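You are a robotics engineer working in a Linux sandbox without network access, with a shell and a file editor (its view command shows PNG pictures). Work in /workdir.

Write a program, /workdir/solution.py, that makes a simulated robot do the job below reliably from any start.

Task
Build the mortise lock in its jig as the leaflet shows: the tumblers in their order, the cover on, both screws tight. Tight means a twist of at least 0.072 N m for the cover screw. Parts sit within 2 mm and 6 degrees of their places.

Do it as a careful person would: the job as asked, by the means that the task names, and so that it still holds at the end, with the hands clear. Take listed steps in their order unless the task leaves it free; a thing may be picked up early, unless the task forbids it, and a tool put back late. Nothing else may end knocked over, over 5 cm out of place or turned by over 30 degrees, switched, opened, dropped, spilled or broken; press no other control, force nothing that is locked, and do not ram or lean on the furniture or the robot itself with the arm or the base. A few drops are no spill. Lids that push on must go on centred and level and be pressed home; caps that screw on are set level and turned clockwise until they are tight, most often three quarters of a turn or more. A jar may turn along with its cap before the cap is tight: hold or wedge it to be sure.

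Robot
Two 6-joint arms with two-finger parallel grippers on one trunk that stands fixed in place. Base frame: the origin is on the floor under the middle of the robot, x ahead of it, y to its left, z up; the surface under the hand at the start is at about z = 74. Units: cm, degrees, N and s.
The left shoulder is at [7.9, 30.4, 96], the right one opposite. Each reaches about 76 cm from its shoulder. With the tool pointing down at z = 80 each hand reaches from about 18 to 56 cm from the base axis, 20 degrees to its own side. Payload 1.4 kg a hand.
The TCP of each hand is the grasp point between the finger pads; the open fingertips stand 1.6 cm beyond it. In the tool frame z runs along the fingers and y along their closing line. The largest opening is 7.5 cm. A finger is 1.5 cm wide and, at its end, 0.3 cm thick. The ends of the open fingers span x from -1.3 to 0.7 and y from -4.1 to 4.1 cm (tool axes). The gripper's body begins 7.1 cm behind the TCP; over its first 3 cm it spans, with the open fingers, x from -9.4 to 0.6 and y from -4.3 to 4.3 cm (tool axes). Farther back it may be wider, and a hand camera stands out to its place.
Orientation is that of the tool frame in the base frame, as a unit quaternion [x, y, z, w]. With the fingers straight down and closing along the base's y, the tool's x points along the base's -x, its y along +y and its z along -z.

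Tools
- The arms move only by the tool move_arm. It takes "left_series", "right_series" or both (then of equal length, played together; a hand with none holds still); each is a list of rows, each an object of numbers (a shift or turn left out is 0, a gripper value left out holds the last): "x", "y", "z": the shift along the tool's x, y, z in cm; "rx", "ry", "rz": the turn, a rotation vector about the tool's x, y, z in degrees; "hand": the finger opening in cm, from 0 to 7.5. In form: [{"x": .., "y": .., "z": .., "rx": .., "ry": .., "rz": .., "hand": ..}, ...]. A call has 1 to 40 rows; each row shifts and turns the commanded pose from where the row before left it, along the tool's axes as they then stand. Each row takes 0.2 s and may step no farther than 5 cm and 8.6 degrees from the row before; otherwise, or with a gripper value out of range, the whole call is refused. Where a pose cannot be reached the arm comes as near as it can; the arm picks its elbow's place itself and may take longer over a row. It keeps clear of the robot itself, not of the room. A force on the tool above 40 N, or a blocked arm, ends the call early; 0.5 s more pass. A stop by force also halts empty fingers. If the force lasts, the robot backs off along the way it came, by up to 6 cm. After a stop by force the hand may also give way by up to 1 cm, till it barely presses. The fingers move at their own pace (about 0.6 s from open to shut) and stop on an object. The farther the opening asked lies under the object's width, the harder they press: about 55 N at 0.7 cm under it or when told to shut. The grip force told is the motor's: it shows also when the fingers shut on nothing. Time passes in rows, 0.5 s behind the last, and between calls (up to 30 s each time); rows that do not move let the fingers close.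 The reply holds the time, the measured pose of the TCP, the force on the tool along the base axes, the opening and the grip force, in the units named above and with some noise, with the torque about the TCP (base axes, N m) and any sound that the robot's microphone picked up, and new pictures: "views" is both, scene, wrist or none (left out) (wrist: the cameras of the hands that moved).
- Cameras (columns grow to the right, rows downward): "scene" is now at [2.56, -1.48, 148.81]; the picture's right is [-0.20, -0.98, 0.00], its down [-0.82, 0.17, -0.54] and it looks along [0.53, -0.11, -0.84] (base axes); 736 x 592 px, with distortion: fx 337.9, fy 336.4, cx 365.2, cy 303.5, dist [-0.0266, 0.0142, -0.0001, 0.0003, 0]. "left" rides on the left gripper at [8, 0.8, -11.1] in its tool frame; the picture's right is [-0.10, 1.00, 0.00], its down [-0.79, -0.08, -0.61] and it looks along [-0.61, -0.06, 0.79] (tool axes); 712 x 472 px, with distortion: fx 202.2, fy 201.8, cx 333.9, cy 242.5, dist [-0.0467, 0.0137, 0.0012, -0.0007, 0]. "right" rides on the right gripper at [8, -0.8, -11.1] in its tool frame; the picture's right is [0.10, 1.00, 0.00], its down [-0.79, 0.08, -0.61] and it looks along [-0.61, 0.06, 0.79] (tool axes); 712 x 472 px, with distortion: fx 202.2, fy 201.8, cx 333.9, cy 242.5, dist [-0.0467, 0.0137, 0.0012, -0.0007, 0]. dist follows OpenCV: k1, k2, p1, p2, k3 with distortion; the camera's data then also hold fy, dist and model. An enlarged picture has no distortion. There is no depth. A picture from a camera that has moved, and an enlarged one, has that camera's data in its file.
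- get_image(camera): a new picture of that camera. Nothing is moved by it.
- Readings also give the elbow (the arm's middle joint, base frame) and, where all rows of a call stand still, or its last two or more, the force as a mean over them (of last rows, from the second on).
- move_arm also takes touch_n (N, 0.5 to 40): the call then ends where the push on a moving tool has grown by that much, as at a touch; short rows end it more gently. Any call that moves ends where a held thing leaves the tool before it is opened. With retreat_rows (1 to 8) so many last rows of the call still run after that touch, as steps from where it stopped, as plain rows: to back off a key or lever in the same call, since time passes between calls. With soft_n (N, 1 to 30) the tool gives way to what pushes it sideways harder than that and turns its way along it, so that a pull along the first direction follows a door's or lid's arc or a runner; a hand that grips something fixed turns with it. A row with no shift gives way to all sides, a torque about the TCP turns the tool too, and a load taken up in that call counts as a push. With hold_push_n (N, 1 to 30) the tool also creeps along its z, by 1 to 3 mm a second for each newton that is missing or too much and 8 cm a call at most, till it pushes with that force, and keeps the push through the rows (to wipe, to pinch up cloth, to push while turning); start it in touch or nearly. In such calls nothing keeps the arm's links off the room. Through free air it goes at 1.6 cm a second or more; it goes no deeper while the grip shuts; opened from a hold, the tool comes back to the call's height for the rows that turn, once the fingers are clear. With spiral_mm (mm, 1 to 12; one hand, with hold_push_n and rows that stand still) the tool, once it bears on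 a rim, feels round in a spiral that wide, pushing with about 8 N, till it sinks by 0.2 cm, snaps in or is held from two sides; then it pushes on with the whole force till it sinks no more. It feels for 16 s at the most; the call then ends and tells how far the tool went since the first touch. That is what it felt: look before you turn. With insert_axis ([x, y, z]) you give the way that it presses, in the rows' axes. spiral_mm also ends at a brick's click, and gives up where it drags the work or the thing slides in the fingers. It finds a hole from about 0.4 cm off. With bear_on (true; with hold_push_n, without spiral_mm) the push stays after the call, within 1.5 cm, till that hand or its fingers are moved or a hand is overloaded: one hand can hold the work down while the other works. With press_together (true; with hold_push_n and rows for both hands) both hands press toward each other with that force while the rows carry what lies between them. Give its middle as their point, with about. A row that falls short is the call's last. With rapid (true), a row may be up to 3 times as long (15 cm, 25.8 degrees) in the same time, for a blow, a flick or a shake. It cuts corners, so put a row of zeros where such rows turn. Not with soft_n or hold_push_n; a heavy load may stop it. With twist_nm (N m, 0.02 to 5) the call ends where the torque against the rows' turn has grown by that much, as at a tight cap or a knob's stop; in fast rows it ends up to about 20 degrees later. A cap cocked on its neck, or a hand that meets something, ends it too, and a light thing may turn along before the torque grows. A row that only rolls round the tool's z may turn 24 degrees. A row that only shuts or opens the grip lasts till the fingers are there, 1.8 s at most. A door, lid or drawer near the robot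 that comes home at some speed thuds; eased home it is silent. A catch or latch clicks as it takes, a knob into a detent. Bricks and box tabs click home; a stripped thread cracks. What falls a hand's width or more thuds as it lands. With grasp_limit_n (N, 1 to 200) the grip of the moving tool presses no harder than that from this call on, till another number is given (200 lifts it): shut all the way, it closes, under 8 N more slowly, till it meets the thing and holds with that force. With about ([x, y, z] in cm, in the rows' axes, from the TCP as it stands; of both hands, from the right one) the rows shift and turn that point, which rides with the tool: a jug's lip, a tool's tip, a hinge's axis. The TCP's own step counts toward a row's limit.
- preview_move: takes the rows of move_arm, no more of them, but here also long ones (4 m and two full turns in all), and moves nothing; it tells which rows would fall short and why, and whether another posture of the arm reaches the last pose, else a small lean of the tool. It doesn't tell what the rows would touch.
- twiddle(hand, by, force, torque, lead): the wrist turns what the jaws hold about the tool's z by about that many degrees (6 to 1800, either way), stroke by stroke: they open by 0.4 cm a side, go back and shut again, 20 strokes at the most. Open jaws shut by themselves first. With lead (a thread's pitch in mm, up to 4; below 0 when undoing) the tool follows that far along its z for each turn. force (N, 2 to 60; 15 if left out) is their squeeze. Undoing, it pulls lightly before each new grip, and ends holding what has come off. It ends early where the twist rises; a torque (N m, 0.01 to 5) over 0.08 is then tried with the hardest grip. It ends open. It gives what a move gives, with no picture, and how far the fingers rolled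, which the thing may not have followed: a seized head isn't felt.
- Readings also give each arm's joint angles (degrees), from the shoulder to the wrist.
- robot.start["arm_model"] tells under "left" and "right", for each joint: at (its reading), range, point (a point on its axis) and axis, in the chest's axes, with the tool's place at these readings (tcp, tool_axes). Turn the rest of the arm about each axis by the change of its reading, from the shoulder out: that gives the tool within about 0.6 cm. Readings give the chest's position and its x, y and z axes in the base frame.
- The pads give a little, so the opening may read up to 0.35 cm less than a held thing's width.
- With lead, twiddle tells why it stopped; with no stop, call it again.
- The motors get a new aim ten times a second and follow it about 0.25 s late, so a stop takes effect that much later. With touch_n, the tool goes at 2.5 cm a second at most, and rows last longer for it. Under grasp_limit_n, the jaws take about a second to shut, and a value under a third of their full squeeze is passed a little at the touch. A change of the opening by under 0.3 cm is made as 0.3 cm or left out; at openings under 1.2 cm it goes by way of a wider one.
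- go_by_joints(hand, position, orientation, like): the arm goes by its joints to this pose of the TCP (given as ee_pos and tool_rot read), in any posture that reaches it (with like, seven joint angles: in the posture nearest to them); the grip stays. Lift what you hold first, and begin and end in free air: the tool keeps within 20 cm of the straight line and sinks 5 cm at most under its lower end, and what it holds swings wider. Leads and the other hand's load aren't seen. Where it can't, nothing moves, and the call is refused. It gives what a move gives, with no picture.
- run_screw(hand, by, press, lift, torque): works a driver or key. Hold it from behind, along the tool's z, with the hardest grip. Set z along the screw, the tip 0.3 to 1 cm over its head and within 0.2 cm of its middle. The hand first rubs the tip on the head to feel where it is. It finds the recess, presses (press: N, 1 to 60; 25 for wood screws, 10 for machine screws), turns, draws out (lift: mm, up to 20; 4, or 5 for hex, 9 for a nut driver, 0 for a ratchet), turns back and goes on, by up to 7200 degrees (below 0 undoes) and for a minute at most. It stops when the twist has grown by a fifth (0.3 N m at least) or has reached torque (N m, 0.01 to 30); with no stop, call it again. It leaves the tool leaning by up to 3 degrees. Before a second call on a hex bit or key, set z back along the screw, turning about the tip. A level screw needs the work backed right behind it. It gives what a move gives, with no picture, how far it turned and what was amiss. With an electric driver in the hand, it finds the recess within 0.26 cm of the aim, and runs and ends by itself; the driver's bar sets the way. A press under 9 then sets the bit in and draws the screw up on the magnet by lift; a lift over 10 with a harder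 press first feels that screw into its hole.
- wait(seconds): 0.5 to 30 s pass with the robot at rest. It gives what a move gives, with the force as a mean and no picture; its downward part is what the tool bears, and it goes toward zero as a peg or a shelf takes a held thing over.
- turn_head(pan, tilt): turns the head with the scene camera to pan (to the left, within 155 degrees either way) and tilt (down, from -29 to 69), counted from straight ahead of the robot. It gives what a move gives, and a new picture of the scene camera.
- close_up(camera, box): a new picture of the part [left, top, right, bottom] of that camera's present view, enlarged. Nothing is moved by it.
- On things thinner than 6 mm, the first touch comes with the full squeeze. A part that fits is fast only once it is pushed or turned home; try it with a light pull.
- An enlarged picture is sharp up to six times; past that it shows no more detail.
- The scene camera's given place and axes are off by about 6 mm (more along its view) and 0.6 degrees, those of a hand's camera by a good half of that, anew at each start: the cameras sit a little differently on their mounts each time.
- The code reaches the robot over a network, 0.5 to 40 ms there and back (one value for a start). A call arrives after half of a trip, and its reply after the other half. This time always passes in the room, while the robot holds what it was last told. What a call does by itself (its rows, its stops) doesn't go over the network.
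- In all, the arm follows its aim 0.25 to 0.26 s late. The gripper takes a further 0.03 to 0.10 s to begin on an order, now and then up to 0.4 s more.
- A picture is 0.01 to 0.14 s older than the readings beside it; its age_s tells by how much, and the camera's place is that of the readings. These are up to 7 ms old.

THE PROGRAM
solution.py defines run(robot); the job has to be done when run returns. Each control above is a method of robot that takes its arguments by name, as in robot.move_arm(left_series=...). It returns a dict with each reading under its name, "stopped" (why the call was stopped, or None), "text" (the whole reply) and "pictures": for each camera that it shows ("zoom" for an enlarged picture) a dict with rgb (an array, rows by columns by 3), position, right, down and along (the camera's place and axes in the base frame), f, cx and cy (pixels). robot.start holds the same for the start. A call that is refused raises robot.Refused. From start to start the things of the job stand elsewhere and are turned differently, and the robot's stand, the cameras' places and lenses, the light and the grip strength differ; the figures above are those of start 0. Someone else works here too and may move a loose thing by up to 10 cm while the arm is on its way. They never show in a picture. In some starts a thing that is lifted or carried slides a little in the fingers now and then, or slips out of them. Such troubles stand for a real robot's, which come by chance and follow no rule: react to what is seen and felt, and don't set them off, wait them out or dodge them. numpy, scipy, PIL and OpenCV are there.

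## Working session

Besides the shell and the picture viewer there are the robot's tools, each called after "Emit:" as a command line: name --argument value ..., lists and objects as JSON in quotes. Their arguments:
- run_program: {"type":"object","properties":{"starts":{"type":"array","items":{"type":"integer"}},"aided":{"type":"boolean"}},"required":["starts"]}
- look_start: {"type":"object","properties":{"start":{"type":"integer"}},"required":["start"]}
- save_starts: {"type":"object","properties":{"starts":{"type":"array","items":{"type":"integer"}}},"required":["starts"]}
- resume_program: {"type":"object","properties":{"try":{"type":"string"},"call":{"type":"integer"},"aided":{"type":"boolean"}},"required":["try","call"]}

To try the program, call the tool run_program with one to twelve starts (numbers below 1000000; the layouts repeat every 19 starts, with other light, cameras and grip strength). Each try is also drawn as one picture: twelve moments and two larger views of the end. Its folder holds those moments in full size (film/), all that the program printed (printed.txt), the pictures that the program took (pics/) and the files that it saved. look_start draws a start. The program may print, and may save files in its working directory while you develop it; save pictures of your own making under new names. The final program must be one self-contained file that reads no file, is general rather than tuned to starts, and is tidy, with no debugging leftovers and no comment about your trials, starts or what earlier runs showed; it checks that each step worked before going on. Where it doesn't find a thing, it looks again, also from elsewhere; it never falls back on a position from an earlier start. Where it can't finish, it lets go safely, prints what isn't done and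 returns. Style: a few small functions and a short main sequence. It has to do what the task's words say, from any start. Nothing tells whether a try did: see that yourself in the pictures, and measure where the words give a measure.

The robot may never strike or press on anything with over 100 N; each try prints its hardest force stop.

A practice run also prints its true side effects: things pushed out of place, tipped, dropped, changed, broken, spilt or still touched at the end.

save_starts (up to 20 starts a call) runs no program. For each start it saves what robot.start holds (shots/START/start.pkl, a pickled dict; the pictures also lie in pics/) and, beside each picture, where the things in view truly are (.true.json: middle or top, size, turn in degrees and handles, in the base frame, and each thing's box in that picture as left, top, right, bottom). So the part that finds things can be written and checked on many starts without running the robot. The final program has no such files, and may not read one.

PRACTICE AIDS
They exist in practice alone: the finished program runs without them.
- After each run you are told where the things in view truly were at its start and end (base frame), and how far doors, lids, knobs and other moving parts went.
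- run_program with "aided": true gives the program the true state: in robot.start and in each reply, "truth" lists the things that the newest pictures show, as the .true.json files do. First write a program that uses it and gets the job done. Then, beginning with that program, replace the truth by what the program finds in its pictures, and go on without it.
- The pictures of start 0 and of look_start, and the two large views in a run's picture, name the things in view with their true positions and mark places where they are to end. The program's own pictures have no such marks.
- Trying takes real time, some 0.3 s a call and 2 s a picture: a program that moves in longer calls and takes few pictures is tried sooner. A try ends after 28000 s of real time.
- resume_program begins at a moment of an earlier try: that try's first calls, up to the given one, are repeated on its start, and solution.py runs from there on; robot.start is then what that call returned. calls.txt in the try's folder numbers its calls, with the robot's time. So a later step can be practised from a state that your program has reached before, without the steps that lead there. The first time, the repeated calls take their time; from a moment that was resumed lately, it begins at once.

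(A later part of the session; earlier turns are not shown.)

```bash
cd /workdir/dev; cat v_cell.py
```

```text
# ---------------------------------------------------------------- the bench and getting about on it

class Cell:
    """The two arms and what is known of the bench. Places count from where the head saw the lock."""

    def __init__(self, robot):
        self.robot, self.arms, self.parts = robot, (Arm(robot, 'left'), Arm(robot, 'right')), kit()
        self.lock = self.leaflet = self.rack = self.top = None
        self.driver = Part('driver', DRIVER, shift(z=15.6), 6.65, driver_grips(), [(0, 0, -1)], opening=3.3)
        self.cover, self.screws, self.rests = self.parts[-3], self.parts[-2:], []
        self.arms[0].other, self.arms[1].other = self.arms[::-1]

    def things(self, but=None):
        """The placed shapes of all that stands on the bench."""
        placed = [(LOCK, self.lock), (LEAFLET, self.leaflet), (RACK, self.rack),
                  *[(p.shape, p.pose) for p in [*self.parts, self.driver] if p is not but]]
        return [(shape, T) for shape, T in placed if T is not None]

    def seats(self, part):
        return self.lock @ part.seat @ part.same

    def over_lock(self, point):
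        return (np.abs(apply(inv(self.lock), point)[:2]) < (6, 10)).all()

    def obstacles(self, but=None, ground=TABLE):
        return [(STAND, np.eye(4)), (TABLETOP, shift(z=min(ground, BOARD + 0.3))), *self.rests, *self.things(but)]

    def blockers(self, but=None):
        """All that may hide a part from a camera."""
        return [(shape, T) for shape, T in self.things(but) + self.arms[0].body() + self.arms[1].body()
                if but is None or T is not but.pose]


def room(cell, arm, q, others):
    """How clear of the bench's things, and with a wider berth of the other arm's shapes, the arm is at each q."""
    balls, berth = arm.balls(q), max(arm.berth, arm.other.berth)
    return np.minimum(clearance(cell.obstacles(), balls, 4.0), clearance(others, balls, berth + 4) - berth)


def exits(arm, q):
    """Ways out of a posture towards the tucked one, each with its cost and two stops."""
    inward, T = np.array([0, 1, 1, 1, 1, 0]), arm.tool(q)
    backed = arm.joints_for(np.array([shift(z=6) @ T, T @ shift(z=-9)]), q, 4.5)
    return [(cost + share, p, p + share * inward * (TUCKED - p))
            for cost, p, shares in [(0, q, (0, 0.2, 0.5, 1)), *[(0.8, p, (0.3, 1)) for p in backed if np.isfinite(p).all()]]
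            for share in shares]


def route(cell, arm, goal, others):
    """Stops that lead the arm to the goal, drawn in no more than the things in the way call for; or None.

    A load stays over the bench if there is a way for that.
    """
    second_best = None
    for (_, *out), (_, *back) in sorted(product(exits(arm, arm.q), exits(arm, goal)), key=lambda ways: ways[0][0] + ways[1][0]):
        stops = np.array([arm.q, *out, *back[::-1], goal])
        path = np.vstack([np.linspace(p, q, int(np.abs(q - p).max() / 3) + 2) for p, q in zip(stops, stops[1:])])
        tips = arm.tool(path)[:, :3, 3]
        overhang = arm.load and tips[:, 0].min() < min(tips[0, 0], tips[-1, 0], cell.lock[0, 3] - 19) - 1
        if overhang and second_best is not None:
            continue
        balls = arm.balls(path)
        gaps, apart = clearance(cell.obstacles(), balls, 3.0), clearance(others, balls, max(arm.berth, arm.other.berth) + 1.5)
        needed = np.min([gaps[k] - 0.3 + 0.1 * np.linalg.norm(tips - tips[k], axis=1) for k in (0, -1)], 0)
        if (gaps >= np.minimum(needed, 2.5)).all() and apart.min() > min(apart[0], apart[-1]) - 1:
            if not overhang:
                return stops[1:]
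            second_best = stops[1:]
    return second_best


def travel(cell, arm, goal, hand=None):
    """Take the arm to these joint angles; the other arm makes way if it has to."""
    other = arm.other
    if not np.isfinite(goal).all():
        raise Setback('the %s arm cannot reach there' % arm.side)
    stops = route(cell, arm, goal, other.body()) if room(cell, arm, goal, other.body()) > 0 else None
    if stops is None:
        away = route(cell, other, other.parked, arm.body())
        if away is not None:
            other.glide(*away)
        stops = route(cell, arm, goal, other.body())
    if stops is None:
        raise Setback('the %s arm finds no free way' % arm.side)
    arm.glide(*stops, hand=hand)
    if np.abs(arm.q - goal).max() > 3:
        arm.glide(goal)


def park(cell):
    for arm in cell.arms:
        if np.abs(arm.q - arm.parked).max() > 5:
            travel(cell, arm, arm.parked)


def viewpoints(cell, arm, point, distances, margin, others):
    """Joint angles at which the arm is clear of everything and its camera has the point in view beyond the fingers."""
    spots = np.array([apply(arm.eye, d * np.array([u, v, 1]) / norm([u, v, 1]))
                      for u, v, d in product((-0.6, 0, 0.6), (-0.7, -0.35), distances)])
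    T = np.array([tool_pose(point, yaw, tilt) for yaw, tilt in product(range(-150, 151, 20), range(-15, 61, 15))])
    q = arm.joints_for((T[:, None] @ np.array([shift(*-spot) for spot in spots])).reshape(-1, 4, 4))
    q = np.vstack([arm.q, q[np.isfinite(q).all(1)]])
    seen = apply(inv(arm.tool() @ arm.eye), point)
    good = np.r_[abs(seen[0]) < 0.8 * seen[2] and -0.85 < seen[1] / seen[2] < -0.25, np.ones(len(q) - 1, bool)]
    return q[good & (room(cell, arm, q, others) > margin)]


def find_fixtures(cell, masks):
    """Note where the survey shows the lock, which is screwed down, and the leaflet and the driver's rack, which are not."""
    for name, shape in ('lock', LOCK), ('leaflet', LEAFLET_FOOT), ('rack', RACK_BLOCK):
        if name != 'lock' or cell.lock is None:
            found = detect(cell.top, masks, shape, turned(most=60), TABLE, (1, 1, 0.01, 0.05, 0.05, 10))
            if found and found[0][0] > 0.8:
                setattr(cell, name, found[0][1])
        if getattr(cell, name) is None:
            raise Setback('the %s is not to be seen' % name)
    if not any(shape is DRIVER for arm in cell.arms for shape, _ in arm.load):
        cell.driver.pose = cell.rack @ cell.driver.seat


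def take_stock(cell):
    """Survey the bench with the head, and note where the fixtures and the loose parts are: the plain ones first."""
    park(cell)
    top = cell.top = survey(cell.robot)
    masks = on_table(top)
    find_fixtures(cell, masks)
    loose = sorted((p for p in cell.parts if not p.done), key=lambda p: -p.shape.radius)
    for part in loose:
        part.pose = None
    known = [*cell.things(), (OUT_OF_REACH, shift(z=TABLE))]
    for screws, (least, rim) in product((False, True), ((SURE, 8), (SURE - 0.15, 8), (LIKELY, 3))):
        free = without(top, masks, known, rim)
        if screws:
            cell.rests = white_rests(top, without(top, masks, known, 8))
            free = without(top, free, cell.rests, 4)
        for part in [p for p in loose if p.pose is None and (p.shape is SCREW) == screws]:
            found = sightings(top, free, part, part.level, part.tumbled or least == LIKELY)
            if found and found[0][0] > least:
                say('  stock',part.name,'%.2f'%found[0][0]) if least<SURE else 0 # DEBUG
                part.pose = found[0][1]
                free, masks = (without(top, m, [(part.shape, part.pose)]) for m in (free, masks))


def view_of_lock(cell, arm, point, radius, reach=0.0):
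    """A picture near the lock whose camera pose is set right by the lock in it, and how well the lock was found."""
    view, lock = arm.look(point, radius), [(LOCK, cell.lock), *[(COVER, cell.cover.pose)] * cell.cover.done]
    blockers = [(shape, T) for shape, T in cell.blockers() if shape not in dict(lock)]
    scope = dict(rolls=range(-6, 7, 2), zooms=np.arange(0.88, 1.13, 0.04)) if reach else {}
    M, quality = locate([view], lock, shift(*point), np.repeat([0.2 + reach / 2, 0.3 + reach], 3), blockers, reach + 0.6,
                        spread=4 + 2 * reach, **scope)
    view.pose = inv(M) @ view.pose
    return view, quality


def find_fingers(arm):
    """Correct the camera's place on the hand by how it sees the open fingers."""
    T = arm.tool()
    view = arm.look(T[:3, 3], 4.5)
    fits = [locate([view], arm.hand()[:2], T, np.full(6, 0.5), (), 1.0, spread=6, zooms=(zoom,)) for zoom in np.arange(0.91, 1.1, 0.03)]
    M, quality = max(fits, key=lambda f: f[1])
    if quality < 0.25:
        raise Setback('the %s camera does not see its fingers' % arm.side)
    arm.eye = inv(M @ T) @ view.pose


def calibrate(cell, arm):
    """Learn the arm's errors from looks at the lock in postures as unlike as can be."""
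    middle, other = cell.lock[:3, 3], arm.other
    q = viewpoints(cell, arm, middle, (23, 28), 3.9, other.body(other.parked))
    q = q[(arm.tool(q) @ arm.eye)[:, 2, 3] > middle[2] + 17]
    apart = -np.abs(q - np.median(q, 0)).sum(1)
    for k in range(9):
        goal = q[np.argmax(apart)]
        apart = np.minimum(apart if k else np.inf, np.linalg.norm((q - goal) * [3, 2, 2, 2, 1.5, 0.7], axis=1))
        travel(cell, arm, goal, hand=6)
        if k == 0:
            find_fingers(arm)
        view, quality = view_of_lock(cell, arm, middle, 12, 2 if arm.fixes else 6)
        if quality > 0.6:
            arm.learn(view.pose @ inv(arm.eye))
        if len(arm.fixes) == 7:
            return
    if len(arm.fixes) < 4:
        raise Setback('the %s camera does not find the lock' % arm.side)
```

```bash
cd /workdir/dev; cat v_hand.py
```

```text
# ---------------------------------------------------------------- picking up

HOVER = 3.5  # how high above a grasp the hand arrives and leaves
LEANS = [np.eye(4)] + [turn(z=a) @ turn(x=lean) @ turn(z=-a) for lean in (10, 20) for a in range(0, 360, 45)]


def ease(cell, arm, part, poses, G, widths):
    """How roomy and easy grasps on a part at these poses are for the arm; -inf where they won't do."""
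    ground = carry(poses, part.shape.points)[..., 2].min() - part.raised
    layout = (poses @ G).shape[:-2]
    tools, widths = (poses @ G).reshape(-1, 4, 4), np.broadcast_to(widths, layout).ravel()
    q, merit, i = np.full((len(tools), 6), np.nan), np.full(len(tools), -np.inf), tools[:, 2, 2] < -0.25
    if i.any():
        q[i] = arm.joints_for(tools[i])
    i = np.flatnonzero(np.isfinite(q).all(1))
    if len(i):
        high = arm.joints_for(shift(z=max(HOVER, part.entry + 1.2)) @ tools[i], q[i])
        balls, obstacles = arm.balls(q[i], widths[i], False), cell.obstacles(part, ground)
        thin = balls[0, :, 3] < 0.5
        fingers, rest = clearance(obstacles, balls[:, thin], 0.35), clearance(obstacles, balls[:, ~thin], 2.5)
        strain = sum((1 - np.minimum(p - arm.chain.low, arm.chain.high - p) / 12).clip(0).sum(1) for p in (q[i], high))
        strain += (75 - q[i, 2]).clip(0) / 12  # a stretched arm lands less surely
        merit[i] = np.where((fingers > -0.06) & (rest > 0) & np.isfinite(strain), 5 * fingers + 0.8 * rest - strain - 2 * tools[i, 2, 2], -np.inf)
    return merit.reshape(layout)


def ease_of_taking(cell, arm, part):
    """ease for each grasp of a part where it lies: more if the hand already hovers over it, less if its like has failed."""
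    G, widths, ranks = part.grasps

    def like(other):
        return np.abs(as_six(inv(other) @ G) / np.repeat([4, 14], 3)).max(1) < 1
    leaning = 0.6 * like(inv(part.pose) @ shift(z=-HOVER) @ arm.tool()) - 1.2 * sum(map(like, part.flops))
    return ease(cell, arm, part, part.pose, G, widths + part.opening) - 0.5 * ranks + leaning


def ease_of_seating(cell, arm, part):
    """ease for each grasp of a part at the seat that suits it best."""
    G, widths, ranks = part.grasps
    merit, i = np.full(len(G), -np.inf), ranks < SPARE
    merit[i] = ease(cell, arm, part, cell.seats(part)[:, None], G[i], widths[i] + 0.4).max(0)
    return merit


def choose_grasp(cell, part, goals, least=-np.inf, spare=False):
    """The best arm, grasp, width and goal for taking a part from where it lies to a goal of at least that ease; or None."""
    G, widths, ranks = part.grasps
    best, plan = -np.inf, None
    for arm in cell.arms:
        here = np.where((spare | (ranks < SPARE)) & ((goals[0] @ G)[:, 2, 2] < -0.4), ease_of_taking(cell, arm, part), -np.inf)
        i = np.argsort(-here)[:min(np.isfinite(here).sum(), 4000 // len(goals))]
        there = ease(cell, arm, part, goals[:, None], G[i], widths[i] + 0.4) if len(i) else here[:1]
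        merit = np.where(there > least, there + here[i], -np.inf) if len(i) else there
        if merit.max() > best:
            goal, k = np.unravel_index(merit.argmax(), merit.shape)
            best, plan = merit.max(), (arm, G[i[k]], widths[i[k]], goals[goal])
    return plan


def free_places(cell, part, down):
    """Poses in which a part would lie on the bare mat with that direction down, in no order."""
    low, high = part.shape.corners.min(0), part.shape.corners.max(0)
    footprint = np.array([(*p, 0) for p in product(*np.linspace(low, high, 7).T[:2], (low[2], high[2]))])
    bare = cv2.distanceTransform(cv2.medianBlur(cell.top.colours['mat'].astype(np.uint8), 3), cv2.DIST_L2, 3)
    attitudes = np.array([lying(part.shape, turn(z=yaw) @ standing_on(down / norm(down)), 0, 0, TABLE) for yaw in range(0, 360, 20)])
    poses = np.vstack([shift(x, y) @ attitudes for x, y in product(range(24, 60, 3), range(-66, 56, 3))])
    poses = np.random.default_rng(len(part.flops)).permutation(poses)[:4000]
    spots = carry(poses, footprint)
    pixels = cell.top.pixels(spots[..., :3]).clip(0, cell.top.size - 1).astype(int)
    even = bare[pixels[..., 1], pixels[..., 0]].min(1) > 2.2 * cell.top.scale(cell.lock[:3, 3])
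    return poses[even][clearance(cell.things(but=part), spots[even], 4.0) > 3]


def choose_stopover(cell, part, places, worths):
    """Like choose_grasp, with a place from which the part can best be taken on; worths rates each arm's grasps for that."""
    G, widths, _ = part.grasps
    places = places[:400]
    onward = np.full(len(places), -np.inf)
    for arm, worth in zip(cell.arms, worths):
        if np.isfinite(worth).any() and len(places):
            i = np.random.default_rng(0).choice(np.flatnonzero(np.isfinite(worth)), (len(places), 10))
            onward = np.maximum(onward, (worth[i] + ease(cell, arm, part, places[:, None], G[i], widths[i] + part.opening)).max(1))
    order = np.argsort(-onward)[:np.isfinite(onward).sum()]
    return next(filter(None, (choose_grasp(cell, part, places[order[k:k + 15]], spare=True) for k in range(0, len(order), 15))), None)


def choose_relay(cell, part, least=-np.inf):
    """A move to a place on the bench from which the part can be taken to a seat with at least that ease."""
    eases = np.array([ease_of_seating(cell, arm, part) for arm in cell.arms])
    worths = np.where(eases > least + 0.2, 2 * eases - part.grasps[2], -np.inf)
    return choose_stopover(cell, part, free_places(cell, part, part.bases[0]), worths)


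def choose_righting(cell, part):
    """A move that lets a part that has tumbled tip onto a better base, or else brings it to where that can be done."""
    G, now = part.grasps[0], -part.pose[2, :3]
    better = [base for base in part.bases if base[2] < now[2] - 0.5 and base @ now > -0.5]
    for lean, base in product((0.25, 0.5), better):
        places = free_places(cell, part, base + lean * now)[:60]
        plan = len(places) and choose_grasp(cell, part, places, spare=True)
        if plan:
            return plan
    fitting = np.any([G[:, :3, 2] @ (base + now) > 0.96 * norm(base + now) for base in better + [now] * (not better)], 0)
    return choose_stopover(cell, part, free_places(cell, part, now), [np.where(fitting, 0, -np.inf)] * 2)


def choose_move(cell, part):
    """The next move that brings a part towards a seat. A detour over the bench is worth it for an easier hold there."""
    if not part.upright:
        return choose_righting(cell, part)
    best = max(ease_of_seating(cell, arm, part).max() for arm in cell.arms)
    for least in best - 1.7, best - 3.2, -np.inf:
        plan = choose_grasp(cell, part, cell.seats(part), least) or choose_relay(cell, part, least)
        if plan:
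            return plan


def refine(views, shape, T, frame, slack, blockers, reach=0.3, turns=(np.eye(4),)):
    """A shape's pose near T, or near a turn of it, that fits the views best; and how well it does."""
    M, quality = locate(views, [(shape, T)], frame, slack, blockers, reach, turns, 6)
    return M @ T, quality


def best_guess(views, shape, guesses, slack, blockers, turns):
    """Like refine, from several poses: the one that accounts for the most edges wins."""
    fits = [refine(views, shape, T, shift(*apply(T, shape.middle)), slack, blockers, turns=turns) for T in guesses]
    return max(fits, default=(None, 0), key=lambda f: (f[1] - 0.45) * sum(len(visible_edges(v, [(shape, f[0])], blockers)[0]) for v in views))


def guess_by_colour(cell, view, part, point, radius, level):
    """The few likeliest poses of a part within radius of a point in a hand camera's view."""
    (x, y, _), r = point, radius + 2
    top = overhead([view], x - r, x + r, y - r, y + r, np.clip(150 / radius, 14, 35))
    masks = {name: mask & top.rgb.any(2) for name, mask in top.colours.items()}
    others = [*cell.arms[0].hand()[:2], *cell.arms[1].hand()[:2], *cell.things(but=part), *cell.rests * (part.shape is SCREW)]
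    masks = without(top, masks, [(LOCK, cell.lock)], fade=not cell.over_lock(point))
    masks = without(top, masks, [(shape, T) for shape, T in others if shape is not LOCK and norm(T[:2, 3] - point[:2]) < r + 60])
    found = sightings(top, masks, part, level, part.tumbled)
    if not part.tumbled and not (found and found[0][0] > SURE):
        found = sightings(top, masks, part, level, True)
    say('  guesses',['%.2f'%f[0] for f in found[:5]]) # DEBUG
    return [T for score, T in found[:4] if score > max(found[0][0] - 0.2, LIKELY)]


def spot_on_bench(cell, arm, part, point, reach):
    """A part's pose within reach of a point on the bench, and how well it fits."""
    view = arm.look(point, part.shape.radius + reach)
    guesses = guess_by_colour(cell, view, part, point, part.shape.radius + reach, part.level)
    if guesses and part.pose is not None and alike(part.shape, part.pose, guesses[0], 2, 181) and not alike(part.shape, part.pose, guesses[0], 2, 15):
        guesses.append(shift(*apply(guesses[0], part.shape.middle) - part.middle) @ part.pose)
    if part.shape in (SCREW, SPRING):  # the lean of a round thing cannot be told from one side
        return best_guess([view], part.looks, guesses[:1], (1, 1, 0.02, 0.5, 0.5, 10), arm.hand(), LEANS[:1])
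    return best_guess([view], part.shape, guesses, (1, 1, 0.3, 6, 6, 10), arm.hand(), LEANS)


def spot_in_lock(cell, arm, part, point, reach):
    """A part's pose within reach of a point in the lock, as both cameras see it, and how well it fits."""
    radius, level = part.shape.radius + reach, cell.lock[2, 3] + (1.8 if cell.cover.done else 0.5)
    post_observer(cell, arm, arm.q, point + box(-1, 1, -1, 1, 0, 1))
    views, blockers, slack = watch(cell, watchers(arm, part.shape), point, radius), cell.blockers(but=part), (1, 1, 1, 8, 8, 10)
    fallen = lying(part.shape, standing_on(part.bases[0]), *point[:2], level)
    guesses = [cell.seats(part)[0], refine(views, part.looks, fallen, shift(*point), slack, blockers, reach, turned()[::2])[0],
               *[part.pose] * (part.pose is not None), *guess_by_colour(cell, views[0], part, point, radius, level)]
    return best_guess(views, part.shape, guesses, slack, blockers, LEANS)


def spot(cell, arm, part, point, reach):
    """Look for a part within reach of a point. Notes its pose, and tells whether it is there."""
    T, quality = (spot_in_lock if cell.over_lock(point) else spot_on_bench)(cell, arm, part, point, reach)
    if quality > 0.5:
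        part.pose = T
        part.tumbled |= not part.upright
        note_if_seated(cell, part)
    return quality > 0.5


def look_down_on(cell, point):
    """Bring the nearer hand's camera over a point; returns its arm, or None if there is no room."""
    arm = cell.arms[int(point[1] < 0)]
    q = viewpoints(cell, arm, point, (20, 26), 2.0, arm.other.body(arm.other.parked))
    if len(q):
        sights = (arm.tool(q) @ arm.eye)[:, :3, 3] - point
        travel(cell, arm, q[np.argmin(np.linalg.norm(sights[:, :2], axis=1))], hand=7.5)
        return arm


def search_for(cell, part):
    """Look for a part with the head, then all over the bench with the hands."""
    take_stock(cell)
    for point in np.array([cell.lock[:3, 3], *product((21, 40, 58), range(-55, 46, 20), [BOARD])]):
        arm = part.pose is None and look_down_on(cell, point)
        if arm:
            spot(cell, arm, part, point, 11)
    if part.pose is None:
        raise Setback('the %s is not to be seen' % part.name)


def approach(cell, part, choose):
    """Bring a hand over a loose part, looking until the plan that choose makes for it is settled. Returns that plan."""
    seen, trouble = False, 'cannot be made out'
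    for _ in range(5):
        plan = choose(cell, part)
        if plan:
            arm, G, width, _ = plan
            hover = shift(z=HOVER) @ part.pose @ G
            if seen and alike(PALM, hover, arm.tool(), 4, 20):
                return plan
            travel(cell, arm, arm.joints_for(hover), hand=min(width + 4, 7.5))
        else:
            arm = not seen and look_down_on(cell, part.middle)
        seen = arm and any(spot(cell, arm, part, part.middle, reach) for reach in (2.5, 11))
        if part.done:
            return None
        if not seen:
            trouble = 'is not where it was' if arm else 'cannot be reached'
            break
    part.decoys, part.pose = part.decoys + [part.pose], None
    raise Setback('the %s %s' % (part.name, trouble))


def feel_for_screw(arm, part, G):
    """Touch the ground beside a screw, and put the screw on that level along the line on which it was seen."""
    head = apply(part.pose, [0, 0, 1.56])
    sight = head - (arm.tool() @ arm.eye)[:3, 3]
    arm.move(shift(z=1.0) @ part.pose @ G)
    arm.press(sink=1.9)
    ground = min(apply(T, shape.corners)[:, 2].min() for shape, T in arm.hand()[:2]) - 0.05
    say('  ground',ground,head[2]) # DEBUG
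    part.pose = shift(*sight * (ground + 0.42 - head[2]) / sight[2]) @ part.pose
    arm.move(shift(z=1.6) @ part.pose @ G)


def grasp(cell, arm, part, G, width, goal):
    """Close on a part from above and lift it."""
    depth = 0.05
    if part.shape is SCREW and not cell.over_lock(part.middle):
        feel_for_screw(arm, part, G)
        depth = -0.25
    arm.move(shift(z=1.6) @ part.pose @ G, hand=width + part.opening)
    arm.settle(shift(z=1.4) @ part.pose @ G, 0.1, 0.3)
    for _ in range(3):
        arm.move(shift(z=depth) @ part.pose @ G)
        if depth - 0.14 < (arm.tool() - part.pose @ G)[2, 3] < 0.19:
            break
    say('  at grasp',((arm.tool()-part.pose@G)@PINCH)[:3,3]) # DEBUG
    arm.grip(0, part.squeeze)
    if not max(width - 0.4, 0.15) < arm.width < width + 0.2:
        part.flops, part.decoys = part.flops + [G], part.decoys + [part.pose]
        arm.grip(max(width, arm.width) + part.opening)
        arm.lift(HOVER)
        raise Setback('the fingers did not close on the %s' % part.name)
    arm.load, part.pose, part.goal, part.level = [(part.shape, inv(G))], None, goal, TABLE + 0.25
    arm.lift(HOVER)
    check_load(cell, arm, part, [arm.look(*load_view(arm))], turns=(0, -10, 10))


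def load_view(arm):
    """The middle of what an arm holds, and the radius that takes it in."""
    (shape, held), = arm.load
    return apply(arm.tool() @ held, shape.middle), shape.radius + 0.6


def check_load(cell, arm, part, views, turns=(0,)):
    """Note how the part now sits in the fingers, and return its pose."""
    tool = arm.tool()
    leans = [turn(*tool[:3, 1] * angle) for angle in turns]
    blockers = [(shape, T) for shape, T in cell.blockers() if shape is not part.shape or T is part.pose]
    T, quality = refine(views, part.shape, tool @ arm.load[0][1], tool @ PINCH, (0.15, 0.05, 0.15, 2, 5, 3), blockers, 0.4, leans)
    if quality < 0.4 or arm.width < 0.2:
        raise Setback('the %s is not in the fingers' % part.name)
    arm.load = [(part.shape, inv(tool) @ T)]
    return T


# ---------------------------------------------------------------- putting in

def tool_for(arm, pose, height=0.0):
    """The tool pose that has the arm's load this high over a pose."""
    return shift(z=height) @ pose @ inv(arm.load[0][1])


def post_observer(cell, arm, q, marks, eye=None):
    """Bring the other camera to where it sees these points past the arm at q, from another side than eye or the arm's own."""
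    other, point, body = arm.other, marks.mean(0), arm.body(q)
    options = viewpoints(cell, other, point, (17, 21, 26, 32), 1.0, body + arm.body())
    eyes = (other.tool(options) @ other.eye)[:, :3, 3]
    sights, own = eyes - point, ((arm.tool(q) @ arm.eye)[:3, 3] if eye is None else eye) - point
    seen = np.mean([~np.any([shape.hides(apply(inv(T), eyes), apply(inv(T), mark)) for shape, T in body[:7] + cell.things()], 0)
                    for mark in marks], 0)
    distance = np.linalg.norm(sights, axis=1)
    worth = seen * np.linalg.norm(np.cross(sights, own), axis=1) * (0.3 + (sights[:, 2] / distance).clip(0, 0.65)) / distance ** 1.7
    for goal in options[np.argsort(-worth * np.where((options == other.q).all(1), 1.25, 1))]:
        if (goal == other.q).all():
            return
        stops = route(cell, other, goal, arm.body())
        if stops is not None:
            return other.glide(*stops, hand=7.5)
    raise Setback('the %s camera finds no place to watch from' % other.side)


def watch(cell, arms, point, radius):
    """What these arms' cameras see of a place in the lock."""
    views = []
    for arm in arms:
        view, quality = view_of_lock(cell, arm, point, max(radius, 3.8))
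        if quality < 0.5:
            view, quality = view_of_lock(cell, arm, point, max(radius, 6), 2.5)
        if quality < 0.45:
            raise Setback('the %s camera has lost the lock' % arm.side)
        arm.nudge(view.pose @ inv(arm.eye))
        views.append(view)
    return views


def watchers(arm, shape):
    """The arms whose cameras see both the lock and a thing at this arm's hand; the cover hides the lock from its own."""
    return [arm.other] if shape is COVER else [arm, arm.other]


def sight_load(cell, arm, part):
    return check_load(cell, arm, part, watch(cell, watchers(arm, part.shape), *load_view(arm)))


def seated(part, T, seat, height, angle):
    """Whether a part at T is over its seat, within this height of it and this angle."""
    miss = apply(T, part.shape.middle) - apply(seat, part.shape.middle)
    return norm(miss[:2]) < part.blur and -0.45 < miss[2] < height and norm(rotvec(T @ inv(seat))) < angle


def note_if_seated(cell, part):
    """Count a part that lies loose as done if its pose is that of its seat. A screw may still lean in its hole."""
    seat = min(cell.seats(part), key=lambda T: norm(rotvec(inv(T) @ part.pose)))
    if part.shape is SCREW:
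        tip, head = apply(inv(seat) @ part.pose, [(0, 0, 0), RECESS])
        part.done = norm(tip[:2]) < 0.3 and norm(head[:2]) < 0.5 and -0.5 < tip[2] < 0.5
    else:
        part.done = seated(part, part.pose, seat, 0.22, 12 if part.shape is SPRING else 5.5)
    say('  noted',part.done,as_six(inv(seat)@part.pose)) # DEBUG
    if part.done:
        part.pose = seat


def try_entry(cell, arm, part, seat):
    """One go at lining the held part up and pressing it in; where it hangs or lies off centre, it is pushed on sideways."""
    arm.settle(tool_for(arm, seat, part.entry), 0.15, 0.2, above=0.35)
    sight_load(cell, arm, part)
    arm.settle(tool_for(arm, seat, part.entry), 0.07, 0.17, above=0.35, tries=8)
    sink, height, way = (arm.tool() - tool_for(arm, seat, part.entry - 0.05))[2, 3], part.entry, np.zeros(2)
    for push in 0, 0.6, 1.2, 1.2:
        arm.press((tool_for(arm, seat, max(height - 0.6, 0)), (*way * push, -1)), (tool_for(arm, seat), (*way * push, -3.5)), sink=sink)
        T = sight_load(cell, arm, part)
        down, miss = seated(part, T, seat, part.drop, 10), (T - seat)[:3, 3]
        if down and norm((apply(T, part.shape.middle) - apply(seat, part.shape.middle))[:2]) < 0.6 * part.blur or norm(miss[:2]) > 0.7:
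            break
        sink, height, way = 0, miss[2], -miss[:2] / norm(miss[:2])
    if not down:
        arm.move(tool_for(arm, seat, part.entry + 1.0))
    return down


def let_go(arm, part, opening):
    arm.follow([arm.q])
    arm.grip(arm.width + opening)
    part.pose, part.goal, arm.load = arm.tool() @ arm.load[0][1], None, []
    arm.lift(HOVER)


def put_down(cell, arm, part, place):
    travel(cell, arm, arm.joints_for(tool_for(arm, place, HOVER), spare=3))
    arm.move(tool_for(arm, place, 0.5))
    arm.press((tool_for(arm, place), (0, 0, -1)), sink=0.7)
    let_go(arm, part, 1.5)
    part.flops = []


def set_aside(cell, arm, part):
    """Lay the held part on a near free place that suits the hand: on its base, or else just as it hangs."""
    held = arm.load[0][1]
    for down in part.bases[0], -(arm.tool() @ held)[2, :3]:
        places = free_places(cell, part, down)
        merit = ease(cell, arm, part, places, inv(held), arm.width + 1.5) - np.linalg.norm((places - arm.tool())[:, :3, 3], axis=1) / 20
        if np.isfinite(merit).any():
            return put_down(cell, arm, part, places[np.argmax(merit)])
    raise Setback('there is no place for the %s' % part.name)


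def put_in(cell, arm, part, seat):
    """Line the held part up over its seat under both cameras, lower it in, let go and check that it sits."""
    high, low = (arm.joints_for(tool_for(arm, seat, part.entry + h), spare=3) for h in (2.5, 0.3))
    travel(cell, arm, high)
    marks = part.shape.corners[np.linspace(0, len(part.shape.corners) - 1, 12).astype(int)]
    post_observer(cell, arm, low, np.vstack([apply(shift(z=h) @ seat, marks) for h in (0.1, part.entry + 0.3)]))
    sight_load(cell, arm, part)
    if not any(try_entry(cell, arm, part, seat) for _ in range(4)):
        part.goal = None
        raise Setback('the %s does not go in' % part.name)
    let_go(arm, part, 0.6)
    views = watch(cell, watchers(arm, part.shape), part.middle, part.shape.radius + 0.6)
    slack = (0.03, 0.2, 0.2, 0.5, 2, 3) if part.shape is SPRING else (0.2, 0.2, 0.2, 3, 3, 5)
    T, quality = refine(views, part.shape, seat, seat @ shift(*part.shape.middle), slack, cell.blockers(but=part))
    if quality > 0.4:
        part.pose = T
        note_if_seated(cell, part)
    if not part.done and not spot(cell, arm, part, part.middle, 2.5):
        part.pose = None
    if not part.done:
        raise Setback('the %s does not sit right' % part.name)
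```

```bash
cd /workdir/dev; cat v_drive.py v_job.py v_kit.py
```

```text
# ---------------------------------------------------------------- driving the screws

DRIVEN = 0.4  # how high a screw's tip is in the lock once its head bears on the cover
PULL_OUT = 1, 2.5, 4, 5.5, 7, 8.2  # heights by which the driver leaves its rack


def ease_of_driving(cell, arm, screw, G):
    """ease for each turn of the driver over a screw (rows) and each grasp on it (columns)."""
    poses = cell.lock @ shift(*screw.seat[:2, 3], -1) @ inv(TIP) @ screw.same
    return ease(cell, arm, cell.driver, poses[:, None], G, np.full(len(G), 4.2))


def plan_driver(cell):
    """The best arm and grasp for the driver."""
    driver = cell.driver
    G, widths, _ = driver.grasps
    merit = np.array([ease(cell, arm, driver, driver.pose, G, widths + driver.opening)
                      + sum(ease_of_driving(cell, arm, screw, G).max(0) for screw in cell.screws) for arm in cell.arms])
    if not np.isfinite(merit).any():
        raise Setback('the driver cannot be reached')
    side, k = np.unravel_index(merit.argmax(), merit.shape)
    return cell.arms[side], G[k]


def sight_driver(cell, arm):
    """Note how the driver sits in the fingers, where it turns easily; returns its pose."""
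    return check_load(cell, arm, cell.driver, [arm.look(*load_view(arm))], turns=(0, -5, 5, -10, 10))


def take_driver(cell):
    """Close in on the driver, looking twice, and draw it straight up out of its rack. Returns the arm."""
    driver = cell.driver
    if driver.pose is None:
        take_stock(cell)
    arm, G = plan_driver(cell)
    travel(cell, arm, arm.joints_for(driver.pose @ G @ shift(z=-10)), hand=7.5)
    for reach, back in (3, 4), (1, 0):
        T, quality = refine([arm.look(driver.middle, 11)], DRIVER, driver.pose, shift(*driver.middle), (1, 1, 0.5, 1.5, 1.5, 5),
                            cell.blockers(but=driver), reach)
        if quality < 0.55:
            driver.pose = None
            raise Setback('the driver is not where it was')
        driver.pose = T
        arm.move(T @ G @ shift(z=-back), pace=2)
    arm.move(T @ G)
    arm.grip(0)
    if abs(arm.width - 4.2) > 0.3:
        arm.grip(7.5)
        arm.move(T @ G @ shift(z=-10), pace=2)
        raise Setback('the fingers did not close on the driver')
    arm.load, driver.pose = [(DRIVER, inv(arm.tool()) @ T)], None
    for height in PULL_OUT:
        arm.move(tool_for(arm, T, height))
    for _ in range(3):
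        if (sight_driver(cell, arm) - T)[2, 3] > driver.entry + 0.8:
            return arm
        arm.move(tool_for(arm, T, PULL_OUT[-1] + 0.3))
    raise Setback('the driver does not come out of its rack')


def sight_bit(cell, arm, screw):
    """Let the other camera look at the bit and the screw from two sides, and note where both are."""
    other, head, driver = arm.other, apply(screw.pose, RECESS), arm.tool() @ arm.load[0][1]
    views = watch(cell, [other], head + [0, 0, 1.5], 4.5)
    post_observer(cell, arm, arm.q, np.linspace(head - [0, 0, 0.3], head + [0, 0, 4], 5), views[0].pose[:3, 3])
    views += watch(cell, [other], head + [0, 0, 1.5], 4.5)
    fits = [refine(views, DRIVER, driver, driver @ TIP, (0.5, 0.5, 0.4, 0.7, 0.7, 0.5), cell.things(), reach) for reach in (0.8, 2)]
    driver, quality = max(fits, key=lambda f: f[1])
    if quality < 0.55:
        raise Setback('the bit is not to be seen')
    arm.load = [(DRIVER, inv(arm.tool()) @ driver)]
    tips = [cell.lock @ shift(*screw.seat[:2, 3], DRIVEN + z) for z in (0, 0.25, 0.5, 0.75)]
    fits = [refine(views, SCREW, T, T, (0.05, 0.05, 0.12, 4, 4, 1), cell.blockers(but=screw), 0.1) for T in tips]
    fits.append(refine(views, SCREW, tips[-1], tips[-1], (0.1, 0.1, 0.2, 8, 8, 1), cell.blockers(but=screw), 0.3, LEANS[:9]))
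    screw.pose = max(fits, key=lambda f: f[1])[0]


def tighten(cell, arm, screw):
    """Press the driver onto a screw till its clutch clicks and the head is seen to bear on the cover."""
    def bit_at(height):
        return tool_for(arm, shift(*apply(screw.pose, RECESS)) @ inv(TIP) @ rotation, height)
    merit = ease_of_driving(cell, arm, screw, inv(arm.load[0][1])[None])[:, 0]
    rotation, clicked = turn(z=yaw_of(cell.lock)) @ screw.same[merit.argmax()], False
    travel(cell, arm, arm.joints_for(bit_at(3.5), spare=3))
    post_observer(cell, arm, arm.reach(bit_at(1.3)), apply(screw.pose, np.linspace((0, 0, 1.5), (0, 0, 6), 5)))
    for _ in range(7):
        sight_driver(cell, arm)
        arm.settle(bit_at(0), 0.25, 0.3, above=1.3)
        sight_bit(cell, arm, screw)
        say('  screw',as_six(inv(cell.lock)@screw.pose)) # DEBUG
        if clicked and (inv(cell.lock) @ screw.pose)[2, 3] < DRIVEN + 0.15:
            screw.tight = True
            return arm.move(bit_at(3.5))
        arm.settle(bit_at(0), 0.08, 0.22, above=0.4, tries=12)
        arm.press((bit_at(-0.3), (0, 0, -2)), (bit_at(-0.6), (0, 0, -13)), sink=(arm.tool() - bit_at(-0.1))[2, 3], hold=24)
        clicked |= 'click' in arm.reply['text']
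        say('  drive',clicked,((arm.tool()-bit_at(0))@arm.tip)[:3,3],rotvec(arm.tool()@inv(bit_at(0))),arm.reply[arm.side+'_ft_force']) # DEBUG
        arm.follow(np.linspace(arm.command, arm.q, 4))
        arm.lift(1.8)
    raise Setback('the %s does not get tight' % screw.name)


def put_driver_back(cell, arm):
    """Look at the rack from a step back, feel for its hole, lower the driver into it and let go."""
    driver = cell.driver
    travel(cell, arm, arm.joints_for(tool_for(arm, cell.rack @ shift(x=-10) @ driver.seat, PULL_OUT[-1] + 0.5)))
    view = arm.look(apply(cell.rack, (0, -3, 3)), 12)
    check_load(cell, arm, driver, [view], turns=(0, -5, 5))
    rack, quality = refine([view], RACK, cell.rack, cell.rack, (1, 1, 0.3, 0.7, 0.7, 5), arm.body(), 3)
    if quality < 0.45:
        raise Setback('the rack is not to be seen')
    cell.rack = rack
    for angle, distance in [(0, 0), *product(range(0, 360, 60), [0.55]), *product(range(0, 360, 30), [1.1])]:
        home = shift(*apply(turn(z=angle), (distance, 0, 0)) + rack[:3, 3]) @ turn(z=yaw_of(rack)) @ driver.seat
        arm.move(tool_for(arm, home, PULL_OUT[-1]), pace=2)
        arm.settle(tool_for(arm, home, driver.entry), 0.15, 0.3, above=0.6)
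        arm.press((tool_for(arm, home, driver.entry - 2), (0, 0, -0.5)), sink=1.0)
        say('  rack',((arm.tool()-tool_for(arm,home))@arm.tip)[:3,3]) # DEBUG
        if ((arm.tool() - tool_for(arm, home)) @ arm.tip)[2, 3] < driver.entry - 1:
            break
        arm.follow([arm.q])
    else:
        raise Setback('the driver does not go into its rack')
    for height in 3, 1.5, 0, -0.2:
        arm.move(tool_for(arm, home, height))
    arm.grip(7.5)
    arm.load, driver.pose = [], home
    arm.move(arm.tool() @ shift(z=-10), pace=2)


# ---------------------------------------------------------------- the job

def holder(cell, part):
    """The arm that has a part in its fingers, if any. One that has slipped out over the lock is looked for there."""
    for arm in cell.arms:
        if arm.load:
            arm.grip(0, part.squeeze)
            if arm.width > 0.2:
                return arm
            print('The %s has slipped out.' % part.name)
            point, arm.load, part.tumbled = load_view(arm)[0], [], len(part.bases) > 1
            arm.lift(HOVER, hand=4)
            if cell.over_lock(point):
                spot(cell, arm, part, np.r_[point[:2], cell.lock[2, 3] + 1], 5)


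def deliver(cell, arm, part, goal):
    """Take the held part to a seat or a place on the bench; with no goal, anywhere that is free."""
    if goal is None:
        set_aside(cell, arm, part)
    elif cell.over_lock(goal[:3, 3]):
        put_in(cell, arm, part, goal)
    else:
        put_down(cell, arm, part, goal)


def shift_part(cell, part, choose):
    """Carry a part once, as choose plans it. One that a setback has left in the fingers gets a second chance at its goal."""
    arm = holder(cell, part)
    if arm:
        goal, part.goal = part.goal, None
        return deliver(cell, arm, part, goal)
    if part.pose is None:
        search_for(cell, part)
    plan = not part.done and approach(cell, part, choose)
    if plan:
        arm, G, width, goal = plan
        grasp(cell, arm, part, G, width, goal)
        deliver(cell, arm, part, goal)


def uncover(cell):
    """Lay the cover elsewhere if it lies on other parts, or may be hiding a tumbler."""
    cover, others = cell.cover, [p for p in cell.parts if p is not cell.cover and p.shape is not SCREW]
    if cover.pose is None or any(clearance([(COVER, cover.pose)], carry(p.pose, p.shape.points)) < 1.5 if p.pose is not None
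                                 else p.raised for p in others):
        shift_part(cell, cover, choose_relay)
        take_stock(cell)


def fit_part(cell, part):
    """Take a part to its seat, by way of better places on the bench where no one grasp serves."""
    for _ in range(6):
        shift_part(cell, part, choose_move)
        if part.done:
            return
    raise Setback('the %s cannot be taken in a way that suits its seat' % part.name)


def drive_screws(cell):
    """Take the driver, tighten both screws with it, and put it back."""
    arm = holder(cell, cell.driver) or take_driver(cell)
    for screw in cell.screws:
        if not screw.tight:
            tighten(cell, arm, screw)
    put_driver_back(cell, arm)


def persist(cell, step, *subject):
    """Go through a step, and take it up again after each setback, a few times over."""
    for left in range(8, -1, -1):
        try:
            step(cell, *subject)
            break
        except (Setback, cell.robot.Refused) as setback:
            say(trace()) # DEBUG
            print('Setback:', setback)
            if not left:
                raise Setback(setback)
    for arm in cell.arms:
        arm.berth = BERTH


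def stand_down(cell):
    """Put down whatever a hand still holds, and move the hands clear."""
    for arm in cell.arms:
        if arm.load and arm.width > 0.2:
            part = next(p for p in [*cell.parts, cell.driver] if p.shape is arm.load[0][0] and p.pose is None)
            put_driver_back(cell, arm) if part is cell.driver else set_aside(cell, arm, part)
        arm.load = []
    park(cell)


def run(robot):
    cell = Cell(robot)
    try:
        persist(cell, take_stock)
        for arm in cell.arms:
            persist(cell, calibrate, arm)
        mark('uncover') # DEBUG
        persist(cell, uncover)
        for part in cell.parts:
            mark(part.name) # DEBUG
            if part is cell.screws[0]:
                persist(cell, take_stock)
            persist(cell, fit_part, part)
        mark('driver') # DEBUG
        persist(cell, drive_screws)
    except Setback as setback:
        print('Giving up:', setback)
    except Exception: say(trace()) # DEBUG
    mark('end') # DEBUG
    try:
        persist(cell, stand_down)
    except Setback as setback:
        print('The hands are not clear:', setback)
    undone = ['fit the ' + p.name for p in cell.parts if not p.done] + ['tighten the ' + s.name for s in cell.screws if not s.tight]
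    print('Not done: ' + ', '.join(undone) if undone else 'The lock is built.')


# ---------------------------------------------------------------- the parts

ALONG, ACROSS, ANY = (0, 180), (90, 270), range(0, 360, 15)  # headings of the hand on a part
SPARE = 3  # grasps of this rank only serve to move a part about on the bench


class Part:
    """A part of the lock.

    seat is its pose in the lock, and entry how far above that it first meets what guides it in.
    """

    def __init__(self, name, shape, seat, entry, grips, bases=None, raised=0.0, same=(np.eye(4),), opening=1.0, drop=0.22):
        self.name, self.shape, self.seat, self.entry, self.grips = name, shape, seat, entry, grips
        self.bases, self.same = shape.bases if bases is None else np.array(bases, float), np.array(same)
        self.raised, self.opening, self.drop = raised, opening, drop
        self.level, self.squeeze = TABLE + 0.25 + 1.3 * (raised > 0), 200 if shape.radius > 8 else 30
        self.blur = 0.5 if shape is SPRING else 0.17 + 0.012 * shape.radius  # how far off its seat it may seem to be
        self.looks = SCREW_GLINT if shape is SCREW else shape
        self.pose = self.goal = None
        self.done = self.tight = self.tumbled = False
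        self.flops, self.decoys = [], []  # grasps that did not work out, and poses at which it was sought in vain

    @cached_property
    def grasps(self):
        """Tool poses on the part at which the fingers keep clear of the rest of it, their widths, and their ranks."""
        G, widths, ranks = map(np.array, zip(*self.grips, *spare_grips(self.shape) * (len(self.bases) > 1)))
        free = clearance([(self.shape, np.eye(4))], carry(G, gripper_balls(widths + 0.4)), 0.3) > 0.1
        return G[free], widths[free], ranks[free]

    @property
    def middle(self):
        return apply(self.pose, self.shape.middle)

    @property
    def upright(self):
        return np.argmax(self.bases @ -self.pose[2, :3]) == 0


def grips(*places, first=0):
    """Grasps at places (x, y, height of the fingertips, headings of the hand, width) on a part, ranked in this order."""
    rises = {tilt: 0.3 * np.cos(np.radians(tilt)) + 0.56 * abs(np.sin(np.radians(tilt))) for tilt in range(-60, 61, 6)}
    return [(tool_pose((x, y, tip + rises[tilt]), heading, tilt) @ inv(PINCH), width, rank)
            for rank, (x, y, tip, headings, width) in enumerate(places, first) for heading, tilt in product(headings, rises)]


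def spare_grips(shape):
    """Grasps across each piece of a shape, from all round."""
    return [(shift(*(cloud.min(0) + cloud.max(0)) / 2) @ across @ turn(x=flip) @ turn(y=tilt) @ inv(PINCH), width, SPARE)
            for cloud, *_ in shape.clouds for width, across in zip(np.ptp(cloud, axis=0), (turn(z=90), np.eye(4), turn(x=90)))
            for flip, tilt in product((0, 180), range(0, 360, 12)) if 0.35 < width < 4]


def hub_grips(width, *tips):
    return grips(*[(0, 0, tip, ANY, width) for tip in tips])


def screw_grips():
    """Grasps on a screw's head with its tip towards the hand's camera, and spare ones for a screw that lies."""
    return [(tool_pose((0, 0, 1.56), 0, tilt) @ shift(0.25, 0, -0.03) @ inv(PINCH), 0.92, 0) for tilt in range(42, 63, 2)] + [
        (turn(y=-80) @ shift(z=-0.03) @ G, width, rank)
        for G, width, rank in grips((1.3, 0, 0, ALONG, 0.92), (0.9, 0, 0, ACROSS, 1.8), first=SPARE)]


def driver_grips():
    return [(tool_pose((0, 0, -depth), 0, tilt), 4.2, 0) for depth, tilt in product((3.5, 5), range(0, 73, 3))]


def kit():
    """The parts in the leaflet's order."""
    return [
        Part('switch', SWITCH, shift(-1.2, -7.4), 0.4, grips((0, 0, 0.6, ALONG, 1.0), (0, 0, 0.6, ACROSS, 2.0))),
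        Part('motor', MOTOR, shift(-2.7, 2.2), 0.4, grips((0.1, 0, 0.55, ALONG, 1.8), (0, 0, 0.55, ACROSS, 2.8))),
        Part('latch', LATCH, shift(-3.1, 5.8), 1.83, grips(*[(x, 0, 0.12, ALONG, 0.69) for x in (1.1, 1.6, 2.1)],
                                                           (-1.2, 0, 0.3, ALONG, 2.4), (4.6, 0, 0.75, ACROSS, 0.39))),
        Part('spring', SPRING, shift(3.17, 5.8), 1.5, grips((0, 0, 0.42, ALONG, 1.2)), [(0, 0, -1), (1, 0, 0)],
             same=(np.eye(4), turn(z=180)), opening=0.4),
        Part('follower', FOLLOWER, shift(1, 1.6, -0.35) @ turn(z=2), 0.6, hub_grips(2.27, 1.0, 1.2), drop=0.35),
        Part('cam', CAM, shift(-2.4, -1), 1.6, hub_grips(1.6, 0.7, 0.85)),
        Part('rocker', ROCKER, shift(3.4, -1.2), 1.6, hub_grips(1.49, 0.7, 0.85)),
        Part('deadbolt', DEADBOLT, shift(-3.04, -4.6), 2.25,
             grips((-0.6, 0, 0.8, ALONG, 3.4), (-0.35, 0, 0.8, ALONG, 3.4), (-1.7, 0, 0.55, ACROSS, 3.4))),
        *[Part(name + ' tumbler', tumbler(neck, colour), shift(2.2, -4.6, z), 2.25 - z, grips((-3, 0, -0.12, ALONG, 2.2)),
               [(0, 0, -1)], raised=0.8, drop=min(0.65, 1.38 - z))
          for name, colour, neck, z in (('brass', 'gold', 0.35, 0.3), ('black', 'black', 0, 0.6), ('steel', 'steel', -0.35, 0.9))],
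        Part('cover', COVER, shift(z=1.6), 0.65, grips((1, 1.6, 0.4, ANY, 2.68)), [(0, 0, -1)], raised=0.8),
        *[Part(name + ' screw', SCREW, shift(x, y, 1.05), 0.75, screw_grips(), [(0.985, 0, -0.174)], same=turned(), drop=0.45)
          for name, (x, y) in zip(('left', 'right'), SCREW_HOLES)]]
```

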